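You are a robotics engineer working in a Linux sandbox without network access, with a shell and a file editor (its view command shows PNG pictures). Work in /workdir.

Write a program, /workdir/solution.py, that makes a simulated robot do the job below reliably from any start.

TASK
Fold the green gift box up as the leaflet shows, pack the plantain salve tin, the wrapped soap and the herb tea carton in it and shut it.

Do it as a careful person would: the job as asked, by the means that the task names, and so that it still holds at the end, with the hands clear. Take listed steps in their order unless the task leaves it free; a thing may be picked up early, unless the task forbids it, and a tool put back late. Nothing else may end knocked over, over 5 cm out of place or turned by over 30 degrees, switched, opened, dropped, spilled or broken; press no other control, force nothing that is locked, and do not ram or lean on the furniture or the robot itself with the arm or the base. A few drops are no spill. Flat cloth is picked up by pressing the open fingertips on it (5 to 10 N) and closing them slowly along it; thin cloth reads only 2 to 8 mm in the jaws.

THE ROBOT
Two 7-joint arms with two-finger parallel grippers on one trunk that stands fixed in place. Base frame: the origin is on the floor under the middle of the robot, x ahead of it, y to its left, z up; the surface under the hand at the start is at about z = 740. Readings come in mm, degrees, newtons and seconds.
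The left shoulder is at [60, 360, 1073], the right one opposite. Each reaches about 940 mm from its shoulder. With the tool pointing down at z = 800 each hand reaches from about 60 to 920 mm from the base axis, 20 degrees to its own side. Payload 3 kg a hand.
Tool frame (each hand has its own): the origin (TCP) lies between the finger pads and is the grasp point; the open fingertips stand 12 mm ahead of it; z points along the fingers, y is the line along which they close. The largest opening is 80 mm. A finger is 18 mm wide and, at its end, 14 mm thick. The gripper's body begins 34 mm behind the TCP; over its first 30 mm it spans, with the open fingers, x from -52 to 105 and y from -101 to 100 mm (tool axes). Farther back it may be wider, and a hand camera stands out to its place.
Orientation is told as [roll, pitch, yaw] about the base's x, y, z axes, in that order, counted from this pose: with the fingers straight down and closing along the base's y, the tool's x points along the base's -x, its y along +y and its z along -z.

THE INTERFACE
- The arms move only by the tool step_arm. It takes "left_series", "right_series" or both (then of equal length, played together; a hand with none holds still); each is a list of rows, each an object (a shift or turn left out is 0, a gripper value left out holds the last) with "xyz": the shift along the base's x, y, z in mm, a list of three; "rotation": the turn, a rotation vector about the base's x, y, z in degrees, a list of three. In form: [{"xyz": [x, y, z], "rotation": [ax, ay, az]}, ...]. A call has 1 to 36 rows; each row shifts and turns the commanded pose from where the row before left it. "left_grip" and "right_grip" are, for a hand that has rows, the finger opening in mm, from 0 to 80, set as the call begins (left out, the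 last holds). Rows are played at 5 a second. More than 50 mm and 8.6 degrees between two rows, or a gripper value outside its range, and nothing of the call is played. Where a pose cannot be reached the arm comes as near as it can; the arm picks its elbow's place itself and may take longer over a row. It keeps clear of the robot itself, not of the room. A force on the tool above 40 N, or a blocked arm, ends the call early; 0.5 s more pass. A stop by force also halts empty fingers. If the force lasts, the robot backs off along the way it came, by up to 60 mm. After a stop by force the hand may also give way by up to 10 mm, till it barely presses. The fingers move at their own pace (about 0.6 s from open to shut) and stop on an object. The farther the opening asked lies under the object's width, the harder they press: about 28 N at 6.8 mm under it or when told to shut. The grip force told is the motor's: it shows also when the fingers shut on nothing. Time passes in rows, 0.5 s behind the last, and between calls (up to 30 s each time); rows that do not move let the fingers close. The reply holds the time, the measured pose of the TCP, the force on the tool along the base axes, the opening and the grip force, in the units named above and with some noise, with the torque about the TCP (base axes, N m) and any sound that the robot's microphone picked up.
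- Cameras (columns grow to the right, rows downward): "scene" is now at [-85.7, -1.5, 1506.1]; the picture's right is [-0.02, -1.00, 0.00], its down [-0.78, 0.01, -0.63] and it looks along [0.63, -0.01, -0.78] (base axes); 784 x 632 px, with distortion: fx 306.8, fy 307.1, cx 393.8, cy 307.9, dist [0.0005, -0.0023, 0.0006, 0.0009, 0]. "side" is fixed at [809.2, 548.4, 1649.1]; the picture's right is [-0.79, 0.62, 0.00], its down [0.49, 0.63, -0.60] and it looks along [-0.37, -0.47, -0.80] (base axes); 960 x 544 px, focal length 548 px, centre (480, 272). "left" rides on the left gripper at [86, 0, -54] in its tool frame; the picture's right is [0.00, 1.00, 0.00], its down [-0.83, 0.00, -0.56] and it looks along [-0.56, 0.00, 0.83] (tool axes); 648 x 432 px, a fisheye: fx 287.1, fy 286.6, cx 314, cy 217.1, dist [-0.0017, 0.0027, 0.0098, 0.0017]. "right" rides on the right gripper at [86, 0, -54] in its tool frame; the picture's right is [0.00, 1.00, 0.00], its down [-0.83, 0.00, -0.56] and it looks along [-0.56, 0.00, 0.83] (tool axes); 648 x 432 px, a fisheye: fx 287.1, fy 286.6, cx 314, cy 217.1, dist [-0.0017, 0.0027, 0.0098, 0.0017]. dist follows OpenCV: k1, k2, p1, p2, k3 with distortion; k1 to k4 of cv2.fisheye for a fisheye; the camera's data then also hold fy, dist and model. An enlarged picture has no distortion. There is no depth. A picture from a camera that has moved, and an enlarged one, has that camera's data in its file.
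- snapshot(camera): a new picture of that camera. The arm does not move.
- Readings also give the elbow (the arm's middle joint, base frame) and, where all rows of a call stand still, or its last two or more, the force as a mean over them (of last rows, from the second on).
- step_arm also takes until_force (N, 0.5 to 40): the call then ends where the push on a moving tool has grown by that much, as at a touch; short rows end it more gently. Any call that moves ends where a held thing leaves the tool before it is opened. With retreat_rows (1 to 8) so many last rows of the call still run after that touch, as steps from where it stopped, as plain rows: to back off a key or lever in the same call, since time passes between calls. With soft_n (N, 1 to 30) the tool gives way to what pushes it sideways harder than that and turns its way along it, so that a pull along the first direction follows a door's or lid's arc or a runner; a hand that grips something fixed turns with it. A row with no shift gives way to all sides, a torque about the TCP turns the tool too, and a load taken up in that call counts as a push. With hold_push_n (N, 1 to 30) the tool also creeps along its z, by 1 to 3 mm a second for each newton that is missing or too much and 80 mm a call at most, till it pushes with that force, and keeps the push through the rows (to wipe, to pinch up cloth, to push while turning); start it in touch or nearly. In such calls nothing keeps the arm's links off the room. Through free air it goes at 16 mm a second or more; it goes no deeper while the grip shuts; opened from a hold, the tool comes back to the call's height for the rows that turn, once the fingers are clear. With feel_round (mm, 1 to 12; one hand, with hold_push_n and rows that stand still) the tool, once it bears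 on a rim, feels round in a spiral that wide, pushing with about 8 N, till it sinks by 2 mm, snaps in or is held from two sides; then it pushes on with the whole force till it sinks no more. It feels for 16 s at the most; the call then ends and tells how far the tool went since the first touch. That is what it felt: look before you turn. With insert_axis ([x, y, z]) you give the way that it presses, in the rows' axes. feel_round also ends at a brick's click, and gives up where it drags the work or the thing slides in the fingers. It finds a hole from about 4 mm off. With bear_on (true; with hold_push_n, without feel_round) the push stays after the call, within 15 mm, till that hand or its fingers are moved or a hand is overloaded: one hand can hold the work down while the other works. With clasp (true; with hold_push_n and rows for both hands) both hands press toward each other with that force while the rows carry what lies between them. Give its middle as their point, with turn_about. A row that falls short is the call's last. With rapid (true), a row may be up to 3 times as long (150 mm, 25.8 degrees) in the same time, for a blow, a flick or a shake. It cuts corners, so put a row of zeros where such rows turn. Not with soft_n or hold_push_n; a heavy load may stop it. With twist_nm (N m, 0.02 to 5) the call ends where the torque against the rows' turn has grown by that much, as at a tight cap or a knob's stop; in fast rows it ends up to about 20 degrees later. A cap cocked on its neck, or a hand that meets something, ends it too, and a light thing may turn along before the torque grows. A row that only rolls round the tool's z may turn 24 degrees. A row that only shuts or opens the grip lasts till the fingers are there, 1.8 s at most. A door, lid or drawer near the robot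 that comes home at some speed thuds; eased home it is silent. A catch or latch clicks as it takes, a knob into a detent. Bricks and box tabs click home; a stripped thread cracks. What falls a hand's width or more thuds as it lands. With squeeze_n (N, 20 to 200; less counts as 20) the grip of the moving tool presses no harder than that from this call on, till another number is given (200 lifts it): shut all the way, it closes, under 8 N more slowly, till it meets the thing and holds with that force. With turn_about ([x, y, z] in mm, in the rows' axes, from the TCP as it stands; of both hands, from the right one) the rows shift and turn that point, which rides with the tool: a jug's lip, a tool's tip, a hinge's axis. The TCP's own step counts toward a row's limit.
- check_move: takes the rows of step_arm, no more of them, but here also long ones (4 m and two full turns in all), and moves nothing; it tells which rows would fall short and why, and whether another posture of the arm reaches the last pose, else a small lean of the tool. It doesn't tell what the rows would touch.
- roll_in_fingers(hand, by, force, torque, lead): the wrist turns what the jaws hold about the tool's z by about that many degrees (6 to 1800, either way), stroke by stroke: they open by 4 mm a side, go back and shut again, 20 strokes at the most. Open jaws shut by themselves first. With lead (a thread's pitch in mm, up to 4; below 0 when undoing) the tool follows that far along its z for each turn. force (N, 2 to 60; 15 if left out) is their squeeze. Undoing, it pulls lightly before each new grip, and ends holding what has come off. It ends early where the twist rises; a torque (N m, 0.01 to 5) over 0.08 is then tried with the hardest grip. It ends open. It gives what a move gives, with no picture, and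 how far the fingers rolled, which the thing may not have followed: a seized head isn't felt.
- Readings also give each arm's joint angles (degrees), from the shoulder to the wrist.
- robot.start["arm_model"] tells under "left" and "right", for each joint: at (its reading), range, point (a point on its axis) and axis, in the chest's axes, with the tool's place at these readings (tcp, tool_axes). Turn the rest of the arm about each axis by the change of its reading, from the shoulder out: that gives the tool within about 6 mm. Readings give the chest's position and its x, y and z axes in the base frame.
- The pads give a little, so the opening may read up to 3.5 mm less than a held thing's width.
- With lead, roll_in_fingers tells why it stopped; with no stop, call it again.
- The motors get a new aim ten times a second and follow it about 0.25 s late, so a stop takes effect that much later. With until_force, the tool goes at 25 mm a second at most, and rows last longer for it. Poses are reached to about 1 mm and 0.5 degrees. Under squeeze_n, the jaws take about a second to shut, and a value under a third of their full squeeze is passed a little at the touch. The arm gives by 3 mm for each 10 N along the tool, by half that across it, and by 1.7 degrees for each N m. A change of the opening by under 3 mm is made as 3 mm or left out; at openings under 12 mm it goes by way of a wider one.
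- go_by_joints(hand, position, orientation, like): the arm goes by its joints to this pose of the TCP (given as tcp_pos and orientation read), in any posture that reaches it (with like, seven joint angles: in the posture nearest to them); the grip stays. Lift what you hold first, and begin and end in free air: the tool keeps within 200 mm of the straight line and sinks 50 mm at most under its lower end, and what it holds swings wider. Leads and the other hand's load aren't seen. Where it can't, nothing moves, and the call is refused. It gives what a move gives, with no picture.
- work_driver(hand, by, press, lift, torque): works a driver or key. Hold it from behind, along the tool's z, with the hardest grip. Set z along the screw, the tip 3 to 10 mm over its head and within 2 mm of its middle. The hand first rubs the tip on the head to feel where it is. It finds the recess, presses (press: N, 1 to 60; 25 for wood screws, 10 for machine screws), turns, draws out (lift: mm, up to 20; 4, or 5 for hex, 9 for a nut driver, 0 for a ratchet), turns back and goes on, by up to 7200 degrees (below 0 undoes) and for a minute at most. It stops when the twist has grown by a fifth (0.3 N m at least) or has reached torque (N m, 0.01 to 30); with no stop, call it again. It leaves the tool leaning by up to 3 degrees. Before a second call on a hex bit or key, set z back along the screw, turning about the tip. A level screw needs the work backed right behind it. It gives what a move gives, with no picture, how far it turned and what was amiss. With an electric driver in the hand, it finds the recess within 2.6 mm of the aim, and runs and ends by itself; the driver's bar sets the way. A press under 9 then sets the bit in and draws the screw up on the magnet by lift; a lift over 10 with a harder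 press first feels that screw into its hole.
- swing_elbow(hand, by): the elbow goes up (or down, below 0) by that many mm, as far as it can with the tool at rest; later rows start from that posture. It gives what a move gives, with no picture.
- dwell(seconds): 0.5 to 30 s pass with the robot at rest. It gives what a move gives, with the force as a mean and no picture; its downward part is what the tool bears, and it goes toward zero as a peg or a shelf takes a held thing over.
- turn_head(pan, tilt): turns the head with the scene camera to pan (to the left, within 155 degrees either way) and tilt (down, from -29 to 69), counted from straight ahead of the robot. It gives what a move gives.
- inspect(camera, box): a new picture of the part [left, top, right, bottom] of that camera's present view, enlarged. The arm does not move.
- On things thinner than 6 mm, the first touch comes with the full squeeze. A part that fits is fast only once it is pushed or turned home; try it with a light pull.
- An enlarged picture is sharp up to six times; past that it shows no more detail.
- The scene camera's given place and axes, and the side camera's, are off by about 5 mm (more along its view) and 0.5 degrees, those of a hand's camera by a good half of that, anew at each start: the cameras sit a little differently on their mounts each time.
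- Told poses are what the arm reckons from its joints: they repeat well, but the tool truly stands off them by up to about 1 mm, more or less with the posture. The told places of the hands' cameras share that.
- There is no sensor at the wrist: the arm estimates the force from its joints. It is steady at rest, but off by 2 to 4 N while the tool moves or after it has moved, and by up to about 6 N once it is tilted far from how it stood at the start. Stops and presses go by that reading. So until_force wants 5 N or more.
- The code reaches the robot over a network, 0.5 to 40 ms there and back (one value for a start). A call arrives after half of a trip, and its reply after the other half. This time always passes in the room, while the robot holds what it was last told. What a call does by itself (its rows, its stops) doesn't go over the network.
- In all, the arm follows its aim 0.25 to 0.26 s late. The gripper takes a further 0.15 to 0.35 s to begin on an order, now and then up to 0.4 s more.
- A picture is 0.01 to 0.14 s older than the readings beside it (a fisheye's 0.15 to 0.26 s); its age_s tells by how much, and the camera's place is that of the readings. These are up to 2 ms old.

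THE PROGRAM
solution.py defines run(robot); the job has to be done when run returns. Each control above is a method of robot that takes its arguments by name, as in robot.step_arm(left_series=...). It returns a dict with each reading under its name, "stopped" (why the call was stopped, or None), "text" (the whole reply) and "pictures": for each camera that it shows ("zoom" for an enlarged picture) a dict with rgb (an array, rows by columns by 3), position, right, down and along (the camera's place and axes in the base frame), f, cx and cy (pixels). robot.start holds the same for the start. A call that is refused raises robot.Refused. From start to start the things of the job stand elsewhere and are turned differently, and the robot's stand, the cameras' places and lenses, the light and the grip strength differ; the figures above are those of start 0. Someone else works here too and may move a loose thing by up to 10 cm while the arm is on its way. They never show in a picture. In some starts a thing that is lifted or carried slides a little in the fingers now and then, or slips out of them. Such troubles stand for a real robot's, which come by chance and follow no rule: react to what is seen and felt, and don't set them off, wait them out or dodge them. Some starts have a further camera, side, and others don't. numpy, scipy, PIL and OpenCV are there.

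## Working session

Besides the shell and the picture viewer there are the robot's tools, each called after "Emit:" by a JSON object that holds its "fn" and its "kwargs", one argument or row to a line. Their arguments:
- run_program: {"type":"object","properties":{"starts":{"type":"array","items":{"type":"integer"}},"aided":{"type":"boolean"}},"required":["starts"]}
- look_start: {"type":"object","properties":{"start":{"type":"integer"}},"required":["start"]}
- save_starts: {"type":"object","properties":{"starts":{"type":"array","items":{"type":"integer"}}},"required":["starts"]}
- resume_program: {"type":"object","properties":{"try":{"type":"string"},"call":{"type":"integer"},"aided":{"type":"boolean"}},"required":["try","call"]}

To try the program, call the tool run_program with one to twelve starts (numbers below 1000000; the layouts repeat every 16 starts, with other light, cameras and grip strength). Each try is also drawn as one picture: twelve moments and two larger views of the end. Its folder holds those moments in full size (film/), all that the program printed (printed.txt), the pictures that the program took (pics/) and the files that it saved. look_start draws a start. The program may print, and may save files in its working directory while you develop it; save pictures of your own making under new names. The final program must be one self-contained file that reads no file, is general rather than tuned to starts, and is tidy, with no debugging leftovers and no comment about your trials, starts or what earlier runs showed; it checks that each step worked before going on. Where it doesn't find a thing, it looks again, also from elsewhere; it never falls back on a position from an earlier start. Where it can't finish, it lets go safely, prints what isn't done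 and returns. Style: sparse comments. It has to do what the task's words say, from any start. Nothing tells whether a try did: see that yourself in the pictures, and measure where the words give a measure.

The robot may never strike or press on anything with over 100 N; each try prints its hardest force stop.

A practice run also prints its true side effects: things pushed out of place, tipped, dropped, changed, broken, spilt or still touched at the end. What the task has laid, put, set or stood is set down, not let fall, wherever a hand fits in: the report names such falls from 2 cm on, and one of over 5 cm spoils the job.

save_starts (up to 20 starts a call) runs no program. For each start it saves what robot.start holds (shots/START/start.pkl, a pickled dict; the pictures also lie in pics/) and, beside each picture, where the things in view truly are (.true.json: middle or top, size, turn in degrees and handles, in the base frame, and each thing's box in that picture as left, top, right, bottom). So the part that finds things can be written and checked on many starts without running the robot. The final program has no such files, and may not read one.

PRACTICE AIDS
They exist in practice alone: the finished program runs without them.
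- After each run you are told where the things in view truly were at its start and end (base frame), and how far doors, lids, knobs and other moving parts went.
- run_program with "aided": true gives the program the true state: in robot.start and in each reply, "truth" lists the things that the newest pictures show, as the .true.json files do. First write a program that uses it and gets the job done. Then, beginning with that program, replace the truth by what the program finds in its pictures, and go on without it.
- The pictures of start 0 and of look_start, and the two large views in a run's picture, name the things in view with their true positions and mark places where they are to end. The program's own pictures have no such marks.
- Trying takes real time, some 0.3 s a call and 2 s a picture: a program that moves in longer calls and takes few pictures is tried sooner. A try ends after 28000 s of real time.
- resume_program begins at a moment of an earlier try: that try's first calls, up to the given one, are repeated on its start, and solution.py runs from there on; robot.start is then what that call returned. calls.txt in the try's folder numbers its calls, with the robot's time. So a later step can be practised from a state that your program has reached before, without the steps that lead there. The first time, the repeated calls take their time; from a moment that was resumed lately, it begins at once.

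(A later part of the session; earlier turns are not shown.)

```bash
cd /workdir && ls && wc -l src/*.py && cat src/a_model.py src/b_arms.py
```

```text
__pycache__
c.sh
chk.py
dev.sh
dry.py
exp.py
full.py
geo.py
keep
kin.py
l.sh
lib.py
mk.sh
mont.py
ortho.py
pics
runs
shots
solution.py
src
st.py
start0
state.py
summ.py
t1.py
t2.py
v
vlib.py
z.sh
  139 src/a_model.py
  155 src/b_arms.py
  263 src/c_sight.py
  120 src/d_bench.py
  297 src/e_fold.py
  102 src/f_pack.py
   86 src/g_job.py
  110 src/y_dev.py
 1272 total
"""Folds a roll-end gift box from its flat blank, packs three things in it and shuts it.

Box axes: X along the front wall, Y toward the lid, Z up, origin on the table under the middle of the floor.
Lengths are in mm, angles in degrees.
"""
from functools import cached_property

import cv2
import numpy as np
from scipy.optimize import least_squares
from scipy.spatial.transform import Rotation

TABLE_Z = 740.0
CARD = 3.0
AXES = {'x': (1, 0, 0), 'y': (0, 1, 0), 'z': (0, 0, 1)}
HAND = {-1: 'left', 1: 'right'}


def vec(*v):
    return np.hstack(v).astype(float)


def unit(v):
    return v / np.linalg.norm(v, axis=-1, keepdims=True)


def sin(a):
    return np.sin(np.radians(a))


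def cos(a):
    return np.cos(np.radians(a))


def wrap(a, period=360):
    return (a + period / 2) % period - period / 2


def rot(axis, a):
    x, y, z = AXES[axis] if isinstance(axis, str) else axis
    k = np.array([[0, -z, y], [z, 0, -x], [-y, x, 0]], float)
    return np.eye(3) + sin(a) * k + (1 - cos(a)) * k @ k


def mirrored(half):
    return half + [(-x, y) for x, y in half[::-1]]


def make_panels():
    """name: (parent, point on the crease, axis of the fold, outline in the flat blank)"""
    notch = [(10.5 * cos(a), -108.6 + 10.5 * sin(a)) for a in (75, 45, 20, 0)]
    corner = [(55.5 + 22 * cos(a), 239 + 22 * sin(a)) for a in (0, 22.5, 45, 67.5, 90)]
    ear = [(90, 55.5), (133.5, 55.5), (138, 59.6), (138, 90.9), (113.2, 105.5), (90, 107)]
    inner = [(157.1, 49.4), (211, 46.4), (211, 37), (214, 35), (214, 19), (211, 17)]
    wing = [(82, 112), (92, 114), (102, 119), (112, 128), (122, 141), (130, 154.5), (130, 187), (82, 204)]
    panels = {
        'floor': (None, (0, 0), (0, 0), mirrored([(90, -52.4), (93.2, -52.4), (93.2, 52.4), (90, 52.4)])),
        'front': ('floor', (0, -52.4), (-1, 0), mirrored(notch + [(90, -108.6), (90, -52.4)])),
        'back': ('floor', (0, 52.4), (1, 0), mirrored([(90, 52.4), (90, 109.5), (82, 109.5)])),
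        'lid': ('back', (0, 109.5), (1, 0), mirrored([(82, 109.5), (82, 211)])),
        'tuck': ('lid', (0, 211), (1, 0), mirrored([(77.5, 211)] + corner)),
    }
    for s in HAND:
        def side(points, t=1):
            return [(s * x, t * y) for x, y in points]
        panels['front ear', s] = ('front', (90 * s, 0), (0, -s), side(ear, -1))
        panels['back ear', s] = ('back', (90 * s, 0), (0, -s), side(ear))
        panels['wing', s] = ('lid', (82 * s, 0), (0, -s), side(wing))
        panels['outer', s] = ('floor', (93.2 * s, 0), (0, -s),
                              side([(93.2, -53.5), (150.2, -53.5), (150.2, 53.5), (93.2, 53.5)]))
        panels['top', s] = (('outer', s), (150.2 * s, 0), (0, -s),
                            side([(150.2, -49.7), (157.1, -49.4), (157.1, 49.4), (150.2, 49.7)]))
        panels['inner', s] = (('top', s), (157.1 * s, 0), (0, -s), side(inner) + side(inner[::-1], -1))
    return panels


PANELS = make_panels()
MIDDLE = vec(0, 40, 0)  # of the flat blank


class Box:
    """Where the box stands and how far each crease is folded."""

    def __init__(self, x, y, yaw, folds=None):
        self.x, self.y, self.yaw = x, y, yaw
        self.folds = dict(folds or dict.fromkeys(PANELS, 0.0))

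    def but(self, folds):
        return Box(self.x, self.y, self.yaw, {**self.folds, **folds})

    def values(self, names):
        return vec(self.x, self.y, self.yaw, *(self.folds[name] for name in names))

    def with_values(self, values, names):
        return Box(*values[:3], {**self.folds, **dict(zip(names, values[3:]))})

    @property
    def axes(self):
        return rot('z', self.yaw)

    def world(self, p):
        return np.asarray(p, float) @ self.axes.T + (self.x, self.y, TABLE_Z)

    def local(self, p):
        return (np.asarray(p, float) - (self.x, self.y, TABLE_Z)) @ self.axes

    @cached_property
    def frames(self):
        """For each panel, the turn and shift from the flat blank to box axes."""
        out = {None: (np.eye(3), np.zeros(3))}
        for name, (parent, point, axis, _) in PANELS.items():
            turn, shift = out[parent]
            fold, hinge = rot((*axis, 0), self.folds[name]), vec(*point, CARD / 2)
            out[name] = turn @ fold, shift + turn @ (hinge - fold @ hinge)
        return out

    def on(self, name, x, y, z=0.0):
        """A point of the flat blank, carried along by its panel, in box axes; z = 0 is the outer face."""
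        turn, shift = self.frames[name]
        return turn @ vec(x, y, z) + shift


    def normal(self, name):
        """Points from a panel's outer face to its inner one."""
        return self.frames[name][0][:, 2]

    def placed(self):
        """The turns and shifts of all panels from the flat blank to the base frame."""
        turns, shifts = zip(*(self.frames[name] for name in PANELS))
        return self.axes @ np.array(turns), self.world(shifts)

    def carry(self, panels, flat):
        turns, shifts = self.placed()
        return np.einsum('nij,nj->ni', turns[panels], flat) + shifts[panels]

    def faces(self, eye):
        """For each panel, the z of the face that is turned to the eye."""
        turns, shifts = self.placed()
        return CARD * (((eye - shifts) * turns[:, :, 2]).sum(axis=1) > 0)

TIP = 12.0  # from the TCP to the fingertips
DOWN = np.diag([-1.0, 1.0, -1.0])


class Trouble(Exception):
    """A step did not work out."""


def stance(spin=0, right=0, front=0):
    """A hand's axes in box axes. Unspun it closes along X with its camera in front; it leans right and to the front."""
    return rot('x', front) @ rot('y', right) @ rot('z', 90 + spin) @ DOWN


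def from_side(s, lean):
    """Reaching in from side s, closing along Y, camera on top."""
    return stance(-90 * s, lean * s)


def camera_out(s, lean=0):
    """Upright on side s, closing along Y, camera away from the box."""
    return stance(90 * s, lean * s)


class Arms:
    """Moves the fingertips through poses, each a point and a matrix of tool axes in the base frame."""

    def __init__(self, robot):
        self.robot, self.reply = robot, robot.start
        self.aim = {s: self.pose(s) for s in HAND}
        self.clicks = 0

    def pose(self, s):
        axes = Rotation.from_euler('xyz', self.reply[HAND[s] + '_orientation'], degrees=True).as_matrix() @ DOWN
        return vec(self.reply[HAND[s] + '_tcp_pos']) + TIP * axes[:, 2], axes

    def force(self, s):
        return vec(self.reply[HAND[s] + '_ft_force'])

    def opening(self, s):
        return self.reply[HAND[s] + '_grip_width']

    def grips(self, s):
        return self.opening(s) > 1.5 and self.reply[HAND[s] + '_finger_force'] > 8

    def wait(self, seconds):
        self.reply = self.robot.dwell(seconds=seconds)

    @staticmethod
    def split(s, axes):
        """Lean (a rotation vector) and spin, the spin within the range of that hand's wrist."""
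        lean = Rotation.align_vectors([axes[:, 2]], [(0, 0, -1)])[0]
        flat = lean.as_matrix().T @ axes @ DOWN
        return vec(*lean.as_rotvec(degrees=True), wrap(np.degrees(np.arctan2(flat[1, 0], flat[0, 0])) - 50 * s) + 50 * s)

    @staticmethod
    def uncramped(s, point, axes):
        """Moves an upright pose in free air ahead if it is nearer to the shoulder than the elbow can bend."""
        if point[2] < TABLE_Z + 125 or axes[2, 2] > -cos(20):
            return point, axes
        return vec(max(point[0], np.interp(-s * point[1], (100, 250), (330, 420))), point[1:]), axes

    def between(self, s, a, b, n):
        u, v = self.split(s, a[1]), self.split(s, b[1])
        for t in np.arange(1, n + 1) / n:
            w = u + t * (v - u)
            yield a[0] + t * (b[0] - a[0]), Rotation.from_rotvec(w[:3], degrees=True).as_matrix() @ rot('z', w[3]) @ DOWN

    def plan(self, ways, step):
        """Cuts the ways into rows, equally many for both hands."""
        tracks = {s: [self.aim[s]] for s in ways}
        for i in range(max(map(len, ways.values()))):
            legs = {s: (tracks[s][-1], self.uncramped(s, *way[min(i, len(way) - 1)])) for s, way in ways.items()}
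            n = max(max(np.linalg.norm(b[0] - a[0]) / step, np.linalg.norm(self.split(s, b[1]) - self.split(s, a[1])) / 6.5)
                    for s, (a, b) in legs.items())
            for s, (a, b) in legs.items():
                tracks[s] += self.between(s, a, b, max(1, int(np.ceil(n - 1e-6))))
        return tracks

    def play(self, tracks, grip, options):
        """Plays one call's worth of rows. Returns why it stopped, if it did."""
        call = {HAND[s] + '_grip': float(width) for s, width in grip.items()}
        for s, track in tracks.items():
            call[HAND[s] + '_series'] = [{'xyz': (q - p - TIP * (b - a)[:, 2]).tolist(),
                                          'rotation': Rotation.from_matrix(b @ a.T).as_rotvec(degrees=True).tolist()}
                                         for (p, a), (q, b) in zip(track, track[1:])]
        self.reply = self.robot.step_arm(**call, **options)
        stopped, text = self.reply['stopped'], self.reply['text']
        self.clicks += sum(line.count('click') for line in text.splitlines() if 'heard' in line)
        short = [s for s in tracks if HAND[s] + ' hand out of reach' in text]
        for s, track in tracks.items():
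            self.aim[s] = self.pose(s) if stopped or s in short else track[-1]
        if any(np.linalg.norm(self.aim[s][0] - tracks[s][-1][0]) > 10 for s in short):
            return stopped or 'out of reach'
        return stopped

    def move(self, ways, step=40, grip=None, carrying=False, **options):
        """ways: for each hand a list of poses, passed in step with the other's. Returns why it stopped, if it did.

        Fingers that bear on the card can chatter and trip the force stop; it then goes on more slowly.
        """
        tracks, grip, jolts = self.plan(ways, step), grip or {}, 0
        while min(map(len, tracks.values())) > 1:
            part = {s: track[:37] for s, track in tracks.items()}
            stopped = self.play(part, grip, options)
            if not stopped:
                tracks = {s: track[36:] for s, track in tracks.items()}
                continue
            if 'passed its limit' in stopped and jolts < 3:
                jolts, step = jolts + 1, min(step, 8)
                for s in HAND.keys() - ways.keys():
                    self.hold_again(s)
            elif carrying or 'left the tool' not in stopped:
                return stopped
            reached = np.argmin(sum(np.linalg.norm([p - self.aim[s][0] for p, _ in part[s][:-1]], axis=1) for s in ways))
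            tracks = self.plan({s: track[reached + 1:] for s, track in tracks.items()}, step)
        return None

    def hold_again(self, s):
        """A force stop makes a holding hand give way."""
        aim = self.aim[s]
        for _ in range(3):
            if self.force(s)[2] < 6 and self.pose(s)[0][2] - aim[0][2] > 3:
                self.aim[s] = self.pose(s)
                self.play(self.plan({s: [aim]}, 2.5), {}, {})

    def go(self, ways, step=40, grip=None, **options):
        stopped = self.move(ways, step, grip, **options)
        if stopped:
            raise Trouble(f'a move was cut short: {stopped}')

    def swing(self, s, pose, like):
        """Goes by the joints, into the posture nearest to like (given for the right arm)."""
        point, axes = pose
        self.reply = self.robot.go_by_joints(
            hand=HAND[s], position=(point - TIP * axes[:, 2]).tolist(), like=(vec(like) * (s, 1, s, 1, s, 1, s)).tolist(),
            orientation=Rotation.from_matrix(axes @ DOWN).as_euler('xyz', degrees=True).tolist())
        self.aim[s] = self.pose(s) if self.reply['stopped'] else pose

    def set_grip(self, s, width, rows=5, **options):
        self.go({s: [self.aim[s]] * rows}, grip={s: width}, **options)

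    def shifted(self, s, *shift):
        return self.aim[s][0] + vec(*shift), self.aim[s][1]

    def bear(self, s, force):
        """Leaves the hand pressing down with this force."""
        for _ in range(4):
            missing = force - self.force(s)[2]
            if missing > 2.5:
                self.go({s: [self.shifted(s, 0, 0, -missing / 3)]}, 2.5)

    def lift_off(self, s, height):
        sunk = self.pose(s)[0][2] - self.aim[s][0][2]
        self.go({s: [self.shifted(s, 0, 0, dz) for dz in (*np.linspace(1, sunk + 3, 5), sunk + height)]})
```

```bash
cd /workdir && cat src/d_bench.py src/e_fold.py
```

```text
UPRIGHT = (0, -15, 0, 142, 0, 52, 0)
LEANING_IN = (25, 20, 35, 140, -115, 65, -15)
JUT = 72  # from the table's edge to the middle of the box's floor while it is folded


def touching(point, normal, axes, opening=0.0):
    """Where the fingertips have to be so that they touch a face at this point when they push along the normal."""
    corners = np.array([(x, y * (opening / 2 + 14.5), z) for x, z in ((-9, -3), (-6, 0), (6, 0), (9, -3))
                        for y in (-1, 1)]) @ axes.T
    return point - normal * (corners @ normal).max()


def sweep(a, b, step=5):
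    return np.linspace(a, b, int(abs(b - a) / step) + 2)


class Bench:
    """What is known of the table and the box, and the moves and looks that every step needs."""

    def __init__(self, robot):
        self.robot, self.arms = robot, Arms(robot)
        self.errors = dict.fromkeys(('scene', 'left', 'right'), np.zeros(6))
        self.head = self.box = self.edge = self.right_end = self.middle = None
        self.loose = []  # creases that have been bent and that nothing holds yet

    def at(self, point, axes):
        return self.box.world(point), self.box.axes @ axes

    def here(self, s):
        return self.box.local(self.arms.aim[s][0])

    def offset(self, s, *shift):
        return self.arms.shifted(s, self.box.axes @ vec(*shift))

    def press(self, s, x, y, axes, opening, force=22, via=None):
        rest = touching(vec(x, y, CARD), vec(0, 0, -1), axes, opening)
        self.arms.go({s: [self.at(p, axes) for p in (*(via or [rest + (0, 0, 80)]), rest + (0, 0, 11))]}, grip={s: opening})
        self.arms.go({s: [self.at(rest - (0, 0, 1), axes)]}, 3)
        self.arms.bear(s, force)

    def stand_by(self, s, axes, other=None):
        """Brings a hand to its side of the box, and the other one too if its axes are given."""
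        poses = {s: axes} if other is None else {s: axes, -s: other}
        self.arms.go({t: [self.at((250 * t, -40, 150), poses[t])] for t in poses})

    def rest(self, *sides):
        """Takes the hands out of the head camera's way."""
        homes = {s: (vec(480, -400 * s, 980), DOWN) for s in sides or HAND}
        self.arms.move({s: [self.arms.shifted(s, 0, 0, max(0, 880 - self.arms.aim[s][0][2])), home] for s, home in homes.items()}, 45)
        for s, home in homes.items():
            self.arms.swing(s, home, UPRIGHT)

    def let_go(self):
        """Sets down what is held and draws both hands back, the one that holds the box down last."""
        for s in sorted(HAND, key=lambda s: (self.arms.grips(s), self.arms.force(s)[2])):
            point, axes = self.arms.aim[s]
            if self.arms.grips(s):
                self.arms.move({s: [(vec(point[:2], TABLE_Z + 9), axes)]}, 5, until_force=6)
            if axes[2, 2] < -cos(40):
                self.arms.move({s: [self.arms.aim[s]] * 5}, grip={s: min(80, self.arms.opening(s) + 25)})
            self.arms.move({s: [self.arms.shifted(s, -back * axes[:, 2]) for back in (4, 8, 12, 16, 80)]}, 20)
        self.rest()

    def zoom(self, camera, box):
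        return View(self.robot.inspect(camera=camera, box=[int(v) for v in box])['pictures']['zoom'], self.errors[camera])

    def turn_head(self, pan):
        self.robot.turn_head(pan=pan, tilt=50)
        self.head = View(self.robot.snapshot(camera='scene')['pictures']['scene'], self.errors['scene'])

    def from_head(self, frame, xs, ys, zs=(0,)):
        pixels = self.head.project(frame.world([(x, y, z) for x in xs for y in ys for z in zs]))
        pixels = np.clip(pixels, 0, self.head.green.shape[::-1])
        return self.zoom('scene', (*pixels.min(axis=0), *pixels.max(axis=0)))

    def from_hand(self, s):
        return self.zoom(HAND[s], (110, 10, 520, 310))

    def search(self, box):
        for pan in (0, 30, -30):
            self.turn_head(pan)
            ahead = Box(600 * cos(pan), 600 * sin(pan), pan - 90, box.folds)
            view = self.from_head(ahead, (-480, 480), (-330, 400))
            box = fit_silhouette(view, [search_box(view, ahead)], [])
            if green_mask(view, 3)[silhouette(box, view, 3) > 0].mean() > 0.6:
                return box
        raise Trouble('the green box is not to be seen')

    def look(self, *guesses):
        """Measures where the box stands and how far the loose creases are folded; guesses are folds that it may have."""
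        for _ in range(2):
            flat = all(self.box.but(folds).folds['back'] < 20 for folds in (*guesses, {}))
            upright = self.box.folds['back'] > 65
            view = self.from_head(self.box, (-240, 240), (-130, 110 if upright else 290), (0, 60 if flat else 215))
            box = fit_silhouette(view, [self.box.but(folds) for folds in (*guesses, {})], self.loose)
            box = fit_edges(view, box, self.loose)
            self.seen(view, box, self.loose, guesses)
            if Edges(box, view, 2.5).share > 0.6:
                self.box = box
                return
            self.box = self.search(self.box.but(guesses[0] if guesses else {})).but(self.box.folds)
        raise Trouble('the box is in a shape that cannot be made out')

    def survey(self):
        """Finds the blank and the table's edges, and on the blank how the cameras sit."""
        self.rest()
        self.box = self.search(Box(0, 0, 0))
        shots = [('scene', self.from_head(self.box, (-240, 240), (-130, 290)))]
        x, y, _ = self.box.world(MIDDLE)
        above = Box(min(x, 620), np.clip(y, -100, 100), -90)
        for depth, spin in ((-50, 0), (0, 90)):
            self.arms.go({s: [(above.world((135 * s, depth, 210)), above.axes @ stance(spin * s))] * 3 for s in HAND},
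                         grip=dict.fromkeys(HAND, 80))
            shots += [(HAND[s], self.from_hand(s)) for s in HAND]
        self.box, self.errors = fit_cameras(shots, self.box)
        self.edge = find_front_edge([view for _, view in shots[-2:]])
        self.right_end = find_right_end(self.from_head(self.edge, (150, 750), (0, 350)), self.edge)
        self.middle = np.clip(self.right_end - 385, -80, 0)
        self.note(f'edge {self.edge.x:.1f} {self.edge.yaw} end {self.right_end} {self.errors}')


class Folding(Bench):
    """The strokes that fold the box."""

    def slide_blank(self):
        """Two pairs of fingertips turn the blank, or draw it on until its front wall juts out over the table's edge."""
        turn = wrap(self.edge.yaw - self.box.yaw)
        half = np.clip(0.65 * turn, -35, 35)  # the fingertips slip
        start, goal = self.edge.local(self.box.world(MIDDLE)), vec(self.middle, JUT, 0) + MIDDLE

        def through(*stops):
            return {s: [(self.edge.world(centre + rot('z', a) @ (105 * s, 0, z)), self.edge.axes @ rot('z', a) @ camera_out(s, -4))
                        for centre, a, z in stops] for s in HAND}
        self.arms.go(through((start, -half, 70), (start, -half, 12)), grip=dict.fromkeys(HAND, 0))
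        self.arms.go(through((start, -half, 0)), 4)
        self.arms.go(through((goal, -half, 0), *((goal, a, 0) for a in sweep(-half, half))), 10)
        self.note('slid', 1)
        self.arms.go(through((goal, half, 10), (goal, half, 60)))

    def fold_front(self):
        axes, first = stance(180, 0, 52), max(-25, self.box.folds['front'] - 30)

        def under(a):
            return self.at(self.box.but({'front': a}).on('front', 28, -99.4) + axes @ (-7.5, 0, 1.5), axes)
        ready, height = self.at((28, -115, 170), axes), under(first)[0][2] - TABLE_Z
        self.arms.swing(1, ready, LEANING_IN)
        self.arms.go({-1: [self.at((-180, 40, 160), stance(-180, 0, -25))], 1: [self.at((28, -124, 30), axes)]}, grip={-1: 80, 1: 0})
        self.press(-1, 15, 3, stance(-180, 0, -25), 80, 30)
        self.arms.go({1: [self.at((28, -124, height + 8), axes), under(first)]}, 20)
        self.arms.go({1: [under(a) for a in sweep(first, 142)]}, 6)
        self.arms.wait(8)
        self.note('front held', 1, (0, -50, 20))
        self.arms.go({1: [under(a) for a in sweep(142, 70, 10)]}, 10)
        self.arms.go({1: [self.offset(1, 0, -30, 10)]})
        self.arms.lift_off(-1, 100)
        self.arms.go({-1: [self.offset(-1, -200, 0, 60)]})
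        self.rest(-1)
        self.arms.go({1: [ready]})
        self.arms.swing(1, (vec(480, -400, 980), DOWN), UPRIGHT)
        self.note('front', 1, (0, -50, 20))

    def grip_front(self, s, x=50, lean=0):
        """Comes in low and from the front, clear of the lid."""
        axes = camera_out(s, lean)
        spot = self.box.on('front', s * x, -52.4 - 32, CARD / 2)
        over = vec(spot[0], spot[1] - 29, 66)
        self.arms.go({s: [self.at(over + (0, -45, 50), axes), self.at(over + (0, -30, 4), axes), self.at(over, axes),
                          self.at(over - (0, 0, 25), axes)]}, 30, grip={s: 80})
        self.arms.go({s: [self.at(spot + (0, -10, 0), axes), self.at(spot, axes)]})
        self.arms.set_grip(s, 0, 6)
        if not 1.5 < self.arms.opening(s) < 5:
            raise Trouble('the front wall is not in the fingers')

    def straighten(self):
        """Draws the box by its front wall back to the middle of the workplace if it has strayed."""
        x, y, _ = self.edge.local(self.box.world((0, 0, 0)))
        if abs(x - self.middle) < 20 and 62 < y < 95 and abs(wrap(self.box.yaw - self.edge.yaw)) < 6:
            return
        self.stand_by(-1, camera_out(-1))
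        self.grip_front(-1, 10)
        held = self.here(-1)
        self.box = Box(*self.edge.world((self.middle, 82, 0))[:2], self.edge.yaw, self.box.folds)
        self.arms.go({-1: [self.at(held, camera_out(-1))]}, 5, carrying=True)
        self.free_front(-1)
        self.rest()
        self.look()

    def hold_front(self, s, x, lean=0):
        self.grip_front(s, x, lean)
        held = self.here(s)
        self.arms.go({s: [self.at((held[0], -52.4, held[2] - 5), camera_out(s, lean))]}, 3)

    def free_front(self, s):
        self.arms.set_grip(s, 80)
        x, y, z = self.here(s)
        up = 66 - z
        self.arms.go({s: [self.offset(s, 0, -29, 8), self.offset(s, 0, -29, up), self.offset(s, 0, -65, up + 4),
                          self.at((x + 30 * s, y - 65, 116), camera_out(s)), self.at((250 * s, -50, 150), camera_out(s))]})

    def get_under_lid(self, axes):
        """The left hand lifts the blank by its front wall and lays the lid on the right fingers."""
        self.arms.go({1: [self.at((200, 150, 90), axes)]}, grip={1: 0})
        self.grip_front(-1, 30)
        held, hinge = self.here(-1), vec(0, -52.4, 0)

        def tipped(a, z):
            return self.at(hinge + rot('x', a) @ (held - hinge) + (0, 4, z), rot('x', a) @ camera_out(-1))
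        self.arms.go({-1: [tipped(18, 6), tipped(36, 10), tipped(36, 120)]}, 20, carrying=True)
        self.arms.go({1: [self.at((160, 150, 62), axes), self.at((91, 145, 62), axes)]}, 25, carrying=True)
        self.arms.go({-1: [tipped(36, 30), tipped(18, 10), tipped(0, 1)]}, 20, carrying=True)
        self.arms.set_grip(-1, 50)
        self.arms.go({-1: [self.offset(-1, 0, 0, 70)]})

    def fold_back(self):
        axes, first = rot('z', 14) @ from_side(1, 84), max(33, self.box.folds['back'] - 15)

        def behind(a, out=0):
            state = self.box.but({'back': a, 'lid': 6})
            return self.at(touching(state.on('lid', 90 + out, 162), state.normal('lid'), axes), axes)

        def on_wall(a):
            state, upright = self.box.but({'back': a}), stance(-180, 0, -10)
            return self.at(touching(state.on('back', -30, 94), state.normal('back'), upright) - (0, 4, 0), upright)
        self.stand_by(-1, camera_out(-1))
        if self.box.folds['back'] < 40:
            self.get_under_lid(axes)
            self.press(-1, -30, -3, stance(front=4), 80)
            self.arms.go({1: [behind(a) for a in sweep(42, 82)]}, 12)
            self.arms.wait(4)
            self.arms.go({1: [behind(a) for a in sweep(82, first, 10)]}, 25)
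            self.arms.lift_off(-1, 90)
        else:
            self.arms.go({1: [behind(first, 120), behind(first)]}, grip={1: 0})
        self.press(-1, -188, 0, camera_out(-1, 8), 68, 28)
        self.arms.go({1: [behind(a) for a in sweep(first, 150)]}, 12)
        self.arms.wait(4)
        self.arms.lift_off(-1, 100)
        self.arms.go({-1: [self.at((-40, 45, 115), stance(-180, 0, -10)), on_wall(128)]}, grip={-1: 50})
        self.arms.go({-1: [on_wall(a) for a in sweep(128, 158)]}, 4)
        self.arms.wait(8)
        self.note('back held', -1, (30, -20, 30), 110)
        self.arms.go({-1: [on_wall(a) for a in sweep(158, 128, 10)] + [self.at((-60, 60, 120), stance(-180, 0, -10)),
                                                                       self.at((-270, 60, 150), stance(-160))]})
        self.arms.go({1: [behind(a) for a in sweep(150, 72, 10)] + [behind(72, 80)]}, 20)

    def fold_ears(self, s):
        axes, low = from_side(s, 47), 11

        def round_crease(t, a, aside, r=38):
            lean = np.interp(a, (30, 65), (62, 47)) if t > 0 else 47
            return self.at((s * (94.5 + r * cos(a) + 1.5 * sin(a)), t * (55.5 - r * sin(a) + aside), low + lean - 47), from_side(s, lean))
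        a0, a1 = (min(40, self.box.folds[ear, s] - 16) for ear in ('back ear', 'front ear'))
        holder, way_in = stance(front=4), [(-150 * s, -50, 105), (-34 * s, -38, 72), (-34 * s, -32, 26)]
        self.stand_by(s, axes, holder)
        self.press(-s, -34 * s, -4, holder, 50, 20, way_in)
        self.arms.go({s: [self.at((200 * s, 60, 70), from_side(s, 62))]}, grip={s: 40})
        self.arms.go({s: [round_crease(1, a0, -20, 64), round_crease(1, a0, -20, 42)]}, 20)
        self.arms.go({s: [round_crease(1, a, -20, np.interp(a, (-40, 0), (42, 38))) for a in sweep(a0, 78, 10)]}, 7)
        self.note('back ear', s, (80 * s, 0, 50), 100)
        self.arms.go({s: [self.at((160 * s, 0, low + 3), axes)]}, 20)
        self.arms.go({s: [self.at((160 * s, -60, low + 3), axes), round_crease(-1, a1, 14.5, 64), round_crease(-1, a1, 14.5)]}, 20, grip={s: 0})
        self.arms.go({s: [round_crease(-1, a, 14.5) for a in sweep(a1, 76, 10)]}, 7)
        self.arms.go({s: [self.at((155 * s, -30, low + 3), axes)]}, 20)
        self.arms.go({s: [self.at((150 * s, 0, low + 3), axes)] * 3}, grip={s: 52})
        self.arms.go({s: [self.at((95 * s, 0, low + 3), axes), self.at((76 * s, 0, low), axes)]}, 6)
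        self.arms.wait(8)
        self.note('ears in', s, (80 * s, 0, 30), 80)
        self.arms.go({s: [self.at((160 * s, 0, low + 3), axes), self.at((190 * s, 0, 90), axes)]}, 25)
        self.arms.lift_off(-s, 12)
        self.arms.go({-s: [self.at(p, holder) for p in way_in[::-1]]})
        self.stand_by(-s, holder)

    def raise_side(self, s):
        axes, inner = rot('z', -12 * s) @ from_side(s, 72), ('inner', s)

        def under(a):
            state = self.box.but({('outer', s): a, ('top', s): 6, inner: 4})
            return touching(state.on(inner, 190 * s, -36), state.normal(inner), axes)
        height = under(25)[2]
        self.stand_by(-s, camera_out(-s))
        self.arms.go({s: [self.at((260 * s, -36, 110), axes), self.at((250 * s, -36, height), axes)]}, grip={s: 0})
        self.grip_front(-s, 45)
        held, hinge = self.here(-s), vec(0, -52.4, 0)

        def tipped(a, z):
            return self.at(hinge + rot('x', a) @ vec(held[0], 0, held[2]) + (0, -1, z), rot('x', a) @ camera_out(-s))
        self.arms.go({-s: [tipped(12, 2), tipped(12, height + 45)]}, 20, carrying=True)
        self.arms.go({s: [self.at((194 * s, -36, height), axes)]}, 20, carrying=True)
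        self.arms.go({-s: [tipped(12, height + 10)]}, 15, carrying=True)
        self.arms.go({-s: [tipped(12, -2)], s: [self.at(under(25), axes)]}, 10, carrying=True)
        self.note('down', s, (90 * s, 0, 50), 100)
        self.arms.go({s: [self.at(under(a), axes) for a in sweep(25, 91)]}, 10)
        self.arms.go({-s: [tipped(0, -1)]})
        self.arms.wait(6)
        self.note('up', s, (90 * s, 0, 50), 100)
        self.arms.go({s: [self.at(under(a), axes) for a in sweep(91, 32, 10)]}, 20)
        self.arms.go({s: [self.offset(s, 70 * s, 0, 0)]})
        self.free_front(-s)

    def roll_side(self, s):
        gap, line, inner = 50, -9, ('inner', s)

        def pushing(up, over):
            top = min(90, over * 0.75)
            state = self.box.but({('outer', s): up, ('top', s): top, inner: over - top})
            x, _, z = state.on(inner, 190 * s, 0) if over else state.on(inner, 211 * s, 0) - (0, 0, np.interp(up, (45, 88), (11, 14)))
            return self.at((x + s * (gap / 2 + np.interp(over, (70, 100), (14.5, 0))), line, z), stance())
        rest = self.box.folds['outer', s]
        first, heard = pushing(rest - 10, 0), self.arms.clicks
        self.stand_by(-s, camera_out(-s), stance())
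        self.arms.go({s: [(first[0] + (0, 0, 70), first[1]), first]}, grip={s: gap})
        self.hold_front(-s, 60, 12)
        self.note('holding', -s, (70 * s, 0, 50), 100)
        self.arms.go({s: [pushing(a, 0) for a in sweep(rest - 10, 88)]}, 8)
        self.note(f'up', s, (70 * s, 0, 50), 100)
        self.arms.go({s: [pushing(91, a) for a in sweep(6, 125, 6)]}, 6)
        self.note('over', s, (70 * s, 0, 50), 90)
        for width, z in ((38, 34), (32, 24), (26, 17), (21, 17)):
            self.arms.move({s: [self.at(((96.5 - width / 2) * s, line, z), stance())]}, 4)
            self.arms.move({s: [self.arms.aim[s]] * 3}, grip={s: width})
            self.note(f'width {width}', s, (70 * s, 0, 30), 80)
        self.arms.set_grip(-s, 30)
        for y, width in ((line, 10), (line, 8), (-20, 10), (0, 10)):  # a loose pinch guides the tabs, the palm presses them home
            self.arms.go({s: [self.at((89.5 * s, y, 18), stance())]}, 4)
            self.arms.set_grip(s, width, 7, squeeze_n=20)
            self.arms.bear(s, 30)
            self.rod('pressed', s, 'scene')
            self.arms.set_grip(s, 18, squeeze_n=200)
            self.arms.go({s: [self.at((89.5 * s, y, 18), stance())]}, 3)
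            if self.arms.clicks >= heard + 2:
                break
        self.arms.set_grip(s, 80)
        self.arms.go({s: [self.at(p, stance()) for p in ((92 * s, -25, 72), (250 * s, -40, 150))]})
        self.free_front(-s)

    def pushing(self, folds, name, axes, contacts):
        """contacts: corners of a fingertip, each with the spot that it meets as it rolls over the panel."""
        state = self.box.but(folds)
        normal = state.normal(name)
        corner, spot = max(contacts, key=lambda contact: contact[0] @ normal)
        return self.at(state.on(name, *spot) - corner, axes)

    def fold_wing(self, s, most=152):
        axes, wing = from_side(s, 80), ('wing', s)
        contacts = [(vec(-s, -39.5, 0), (124 * s, 163.5)), (vec(-s, -25, 0), (109.5 * s, 163.5))]

        def folded(a):
            return self.pushing({wing: a, 'lid': self.box.folds['lid'] + np.interp(a, (70, 150), (1, -8))}, wing, axes, contacts)
        first = folded(min(self.box.folds[wing], 90) - 25)
        self.stand_by(s, axes, camera_out(-s))
        self.hold_front(-s, 10)
        self.arms.go({s: [(first[0] + self.box.axes @ (70 * s, 0, 0), first[1]), first]}, grip={s: 50})
        self.arms.go({s: [folded(a) for a in sweep(min(self.box.folds[wing], 90) - 25, 90, 8)]}, 8)
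        self.note('wing 90', s, (60 * s, 30, 110), 100)
        self.arms.go({s: [folded(a) for a in sweep(90, most, 8)]}, 8)
        self.arms.wait(8)
        self.note('wing held', s, (60 * s, 30, 110), 100)
        self.arms.go({s: [folded(a) for a in sweep(most, 70, 15)]}, 15)
        self.arms.go({s: [self.offset(s, 80 * s, 0, 0)]})
        self.free_front(-s)

    def start_tuck(self):
        axes = from_side(1, 80)

        def folded(a):
            return self.pushing({'tuck': a, 'lid': np.interp(a, (0, 40), (0, 8))}, 'tuck', axes, [(vec(0, -39.5, -7), (52, 251))])
        self.stand_by(1, axes, camera_out(-1))
        self.hold_front(-1, 50, 27)
        first = folded(-35)
        self.arms.go({1: [(first[0] + self.box.axes @ (100, 0, 0), first[1]), first]}, grip={1: 50})
        self.arms.go({1: [folded(a) for a in sweep(-35, 90, 8)]}, 8)
        self.arms.wait(7)
        self.note('tuck 90', 1, (0, 30, 140), 120)
        self.arms.go({1: [folded(a) for a in sweep(90, 25, 12)]}, 15)
        self.arms.go({1: [self.offset(1, 120, 0, 10)]})
        self.free_front(-1)

    def shut_lid(self):
        """One finger on the tuck flap and one on the lid carry both down until the flap is behind the front wall."""
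        gap, lid, tuck = 40, self.box.folds['lid'], self.box.folds['tuck']

        def on_tuck(a):
            contacts = [(vec(0, -gap / 2 - 14.5, 0), (0, 256)), (vec(0, -gap / 2, 0), (0, 241.5))]
            return self.pushing({'lid': lid + np.interp(a, (tuck, tuck + 15), (0, 7)), 'tuck': a}, 'tuck', camera_out(1), contacts)

        def astride(a):
            lean = np.interp(a, (15, 60), (0, 20))
            state, half = self.box.but({'lid': a, 'tuck': 112}), rot('x', lean) @ (0, gap / 2, 0)
            normals = [state.normal(name) for name in ('lid', 'tuck')]
            depths = [n @ (state.on(name, 0, 211) - t * half) for n, name, t in zip(normals, ('lid', 'tuck'), (1, -1))]
            return self.at(np.linalg.solve(normals + [vec(1, 0, 0)], depths + [0]), rot('x', lean) @ camera_out(1))

        def on_lid(a, lean, y):
            return self.pushing({'lid': a}, 'lid', rot('x', lean) @ camera_out(1), [(rot('x', lean) @ (0, gap / 2, 0), (0, y))])
        first, behind = on_tuck(tuck), rot('y', -28) @ stance(-180, 0, -28)
        stop = touching(vec(0, 54.5, 42), vec(0, -1, 0), behind)
        self.arms.go({1: [self.at((200, -20, 240), camera_out(1)), (first[0] + (0, 0, 40), first[1]), (first[0] + (0, 0, 8), first[1])],
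                      -1: [self.at((-280, 90, 120), behind)]}, grip={1: gap, -1: 0})
        self.arms.go({1: [on_tuck(a) for a in sweep(tuck, 98)]}, 6)
        self.arms.go({1: [astride(a) for a in sweep(lid + 10, 42)]}, 5)
        self.arms.go({-1: [self.at(stop + (-130, 40, 5), behind), self.at(stop + (-40, 20, 0), behind), self.at(stop + (0, 10, 0), behind)]})
        self.arms.go({-1: [self.at(stop, behind)]}, 4)
        self.note('stop', -1)
        self.note('lid 42', 1, (0, 0, 90), 130)
        self.arms.go({1: [astride(a) for a in sweep(42, 59)]}, 5)
        self.note('lid 59', 1, (0, 0, 90), 130)
        self.arms.go({1: [astride(a) for a in sweep(59, 68)]}, 4)
        self.note('lid 68', 1, (0, 0, 90), 130)
        self.arms.go({1: [on_lid(72, 6, 173), on_lid(77, 0, 176), on_lid(88, 0, 180)]}, 4)
        self.note('lid 88', 1, (0, 0, 60), 130)
        self.arms.go({1: [on_lid(94, 0, 180)]}, 3)
        self.arms.wait(8)
        self.note('pressed', 1, (0, 0, 60), 130)
        self.arms.go({1: [self.offset(1, 0, 0, 70)], -1: [self.at(stop + (-40, 20, 0), behind)]}, 15)
        self.arms.go({-1: [self.at(stop + (-130, 40, 5), behind), self.at((-280, 90, 120), behind)]})
        self.note('free', 1, (0, 0, 60), 130)
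```

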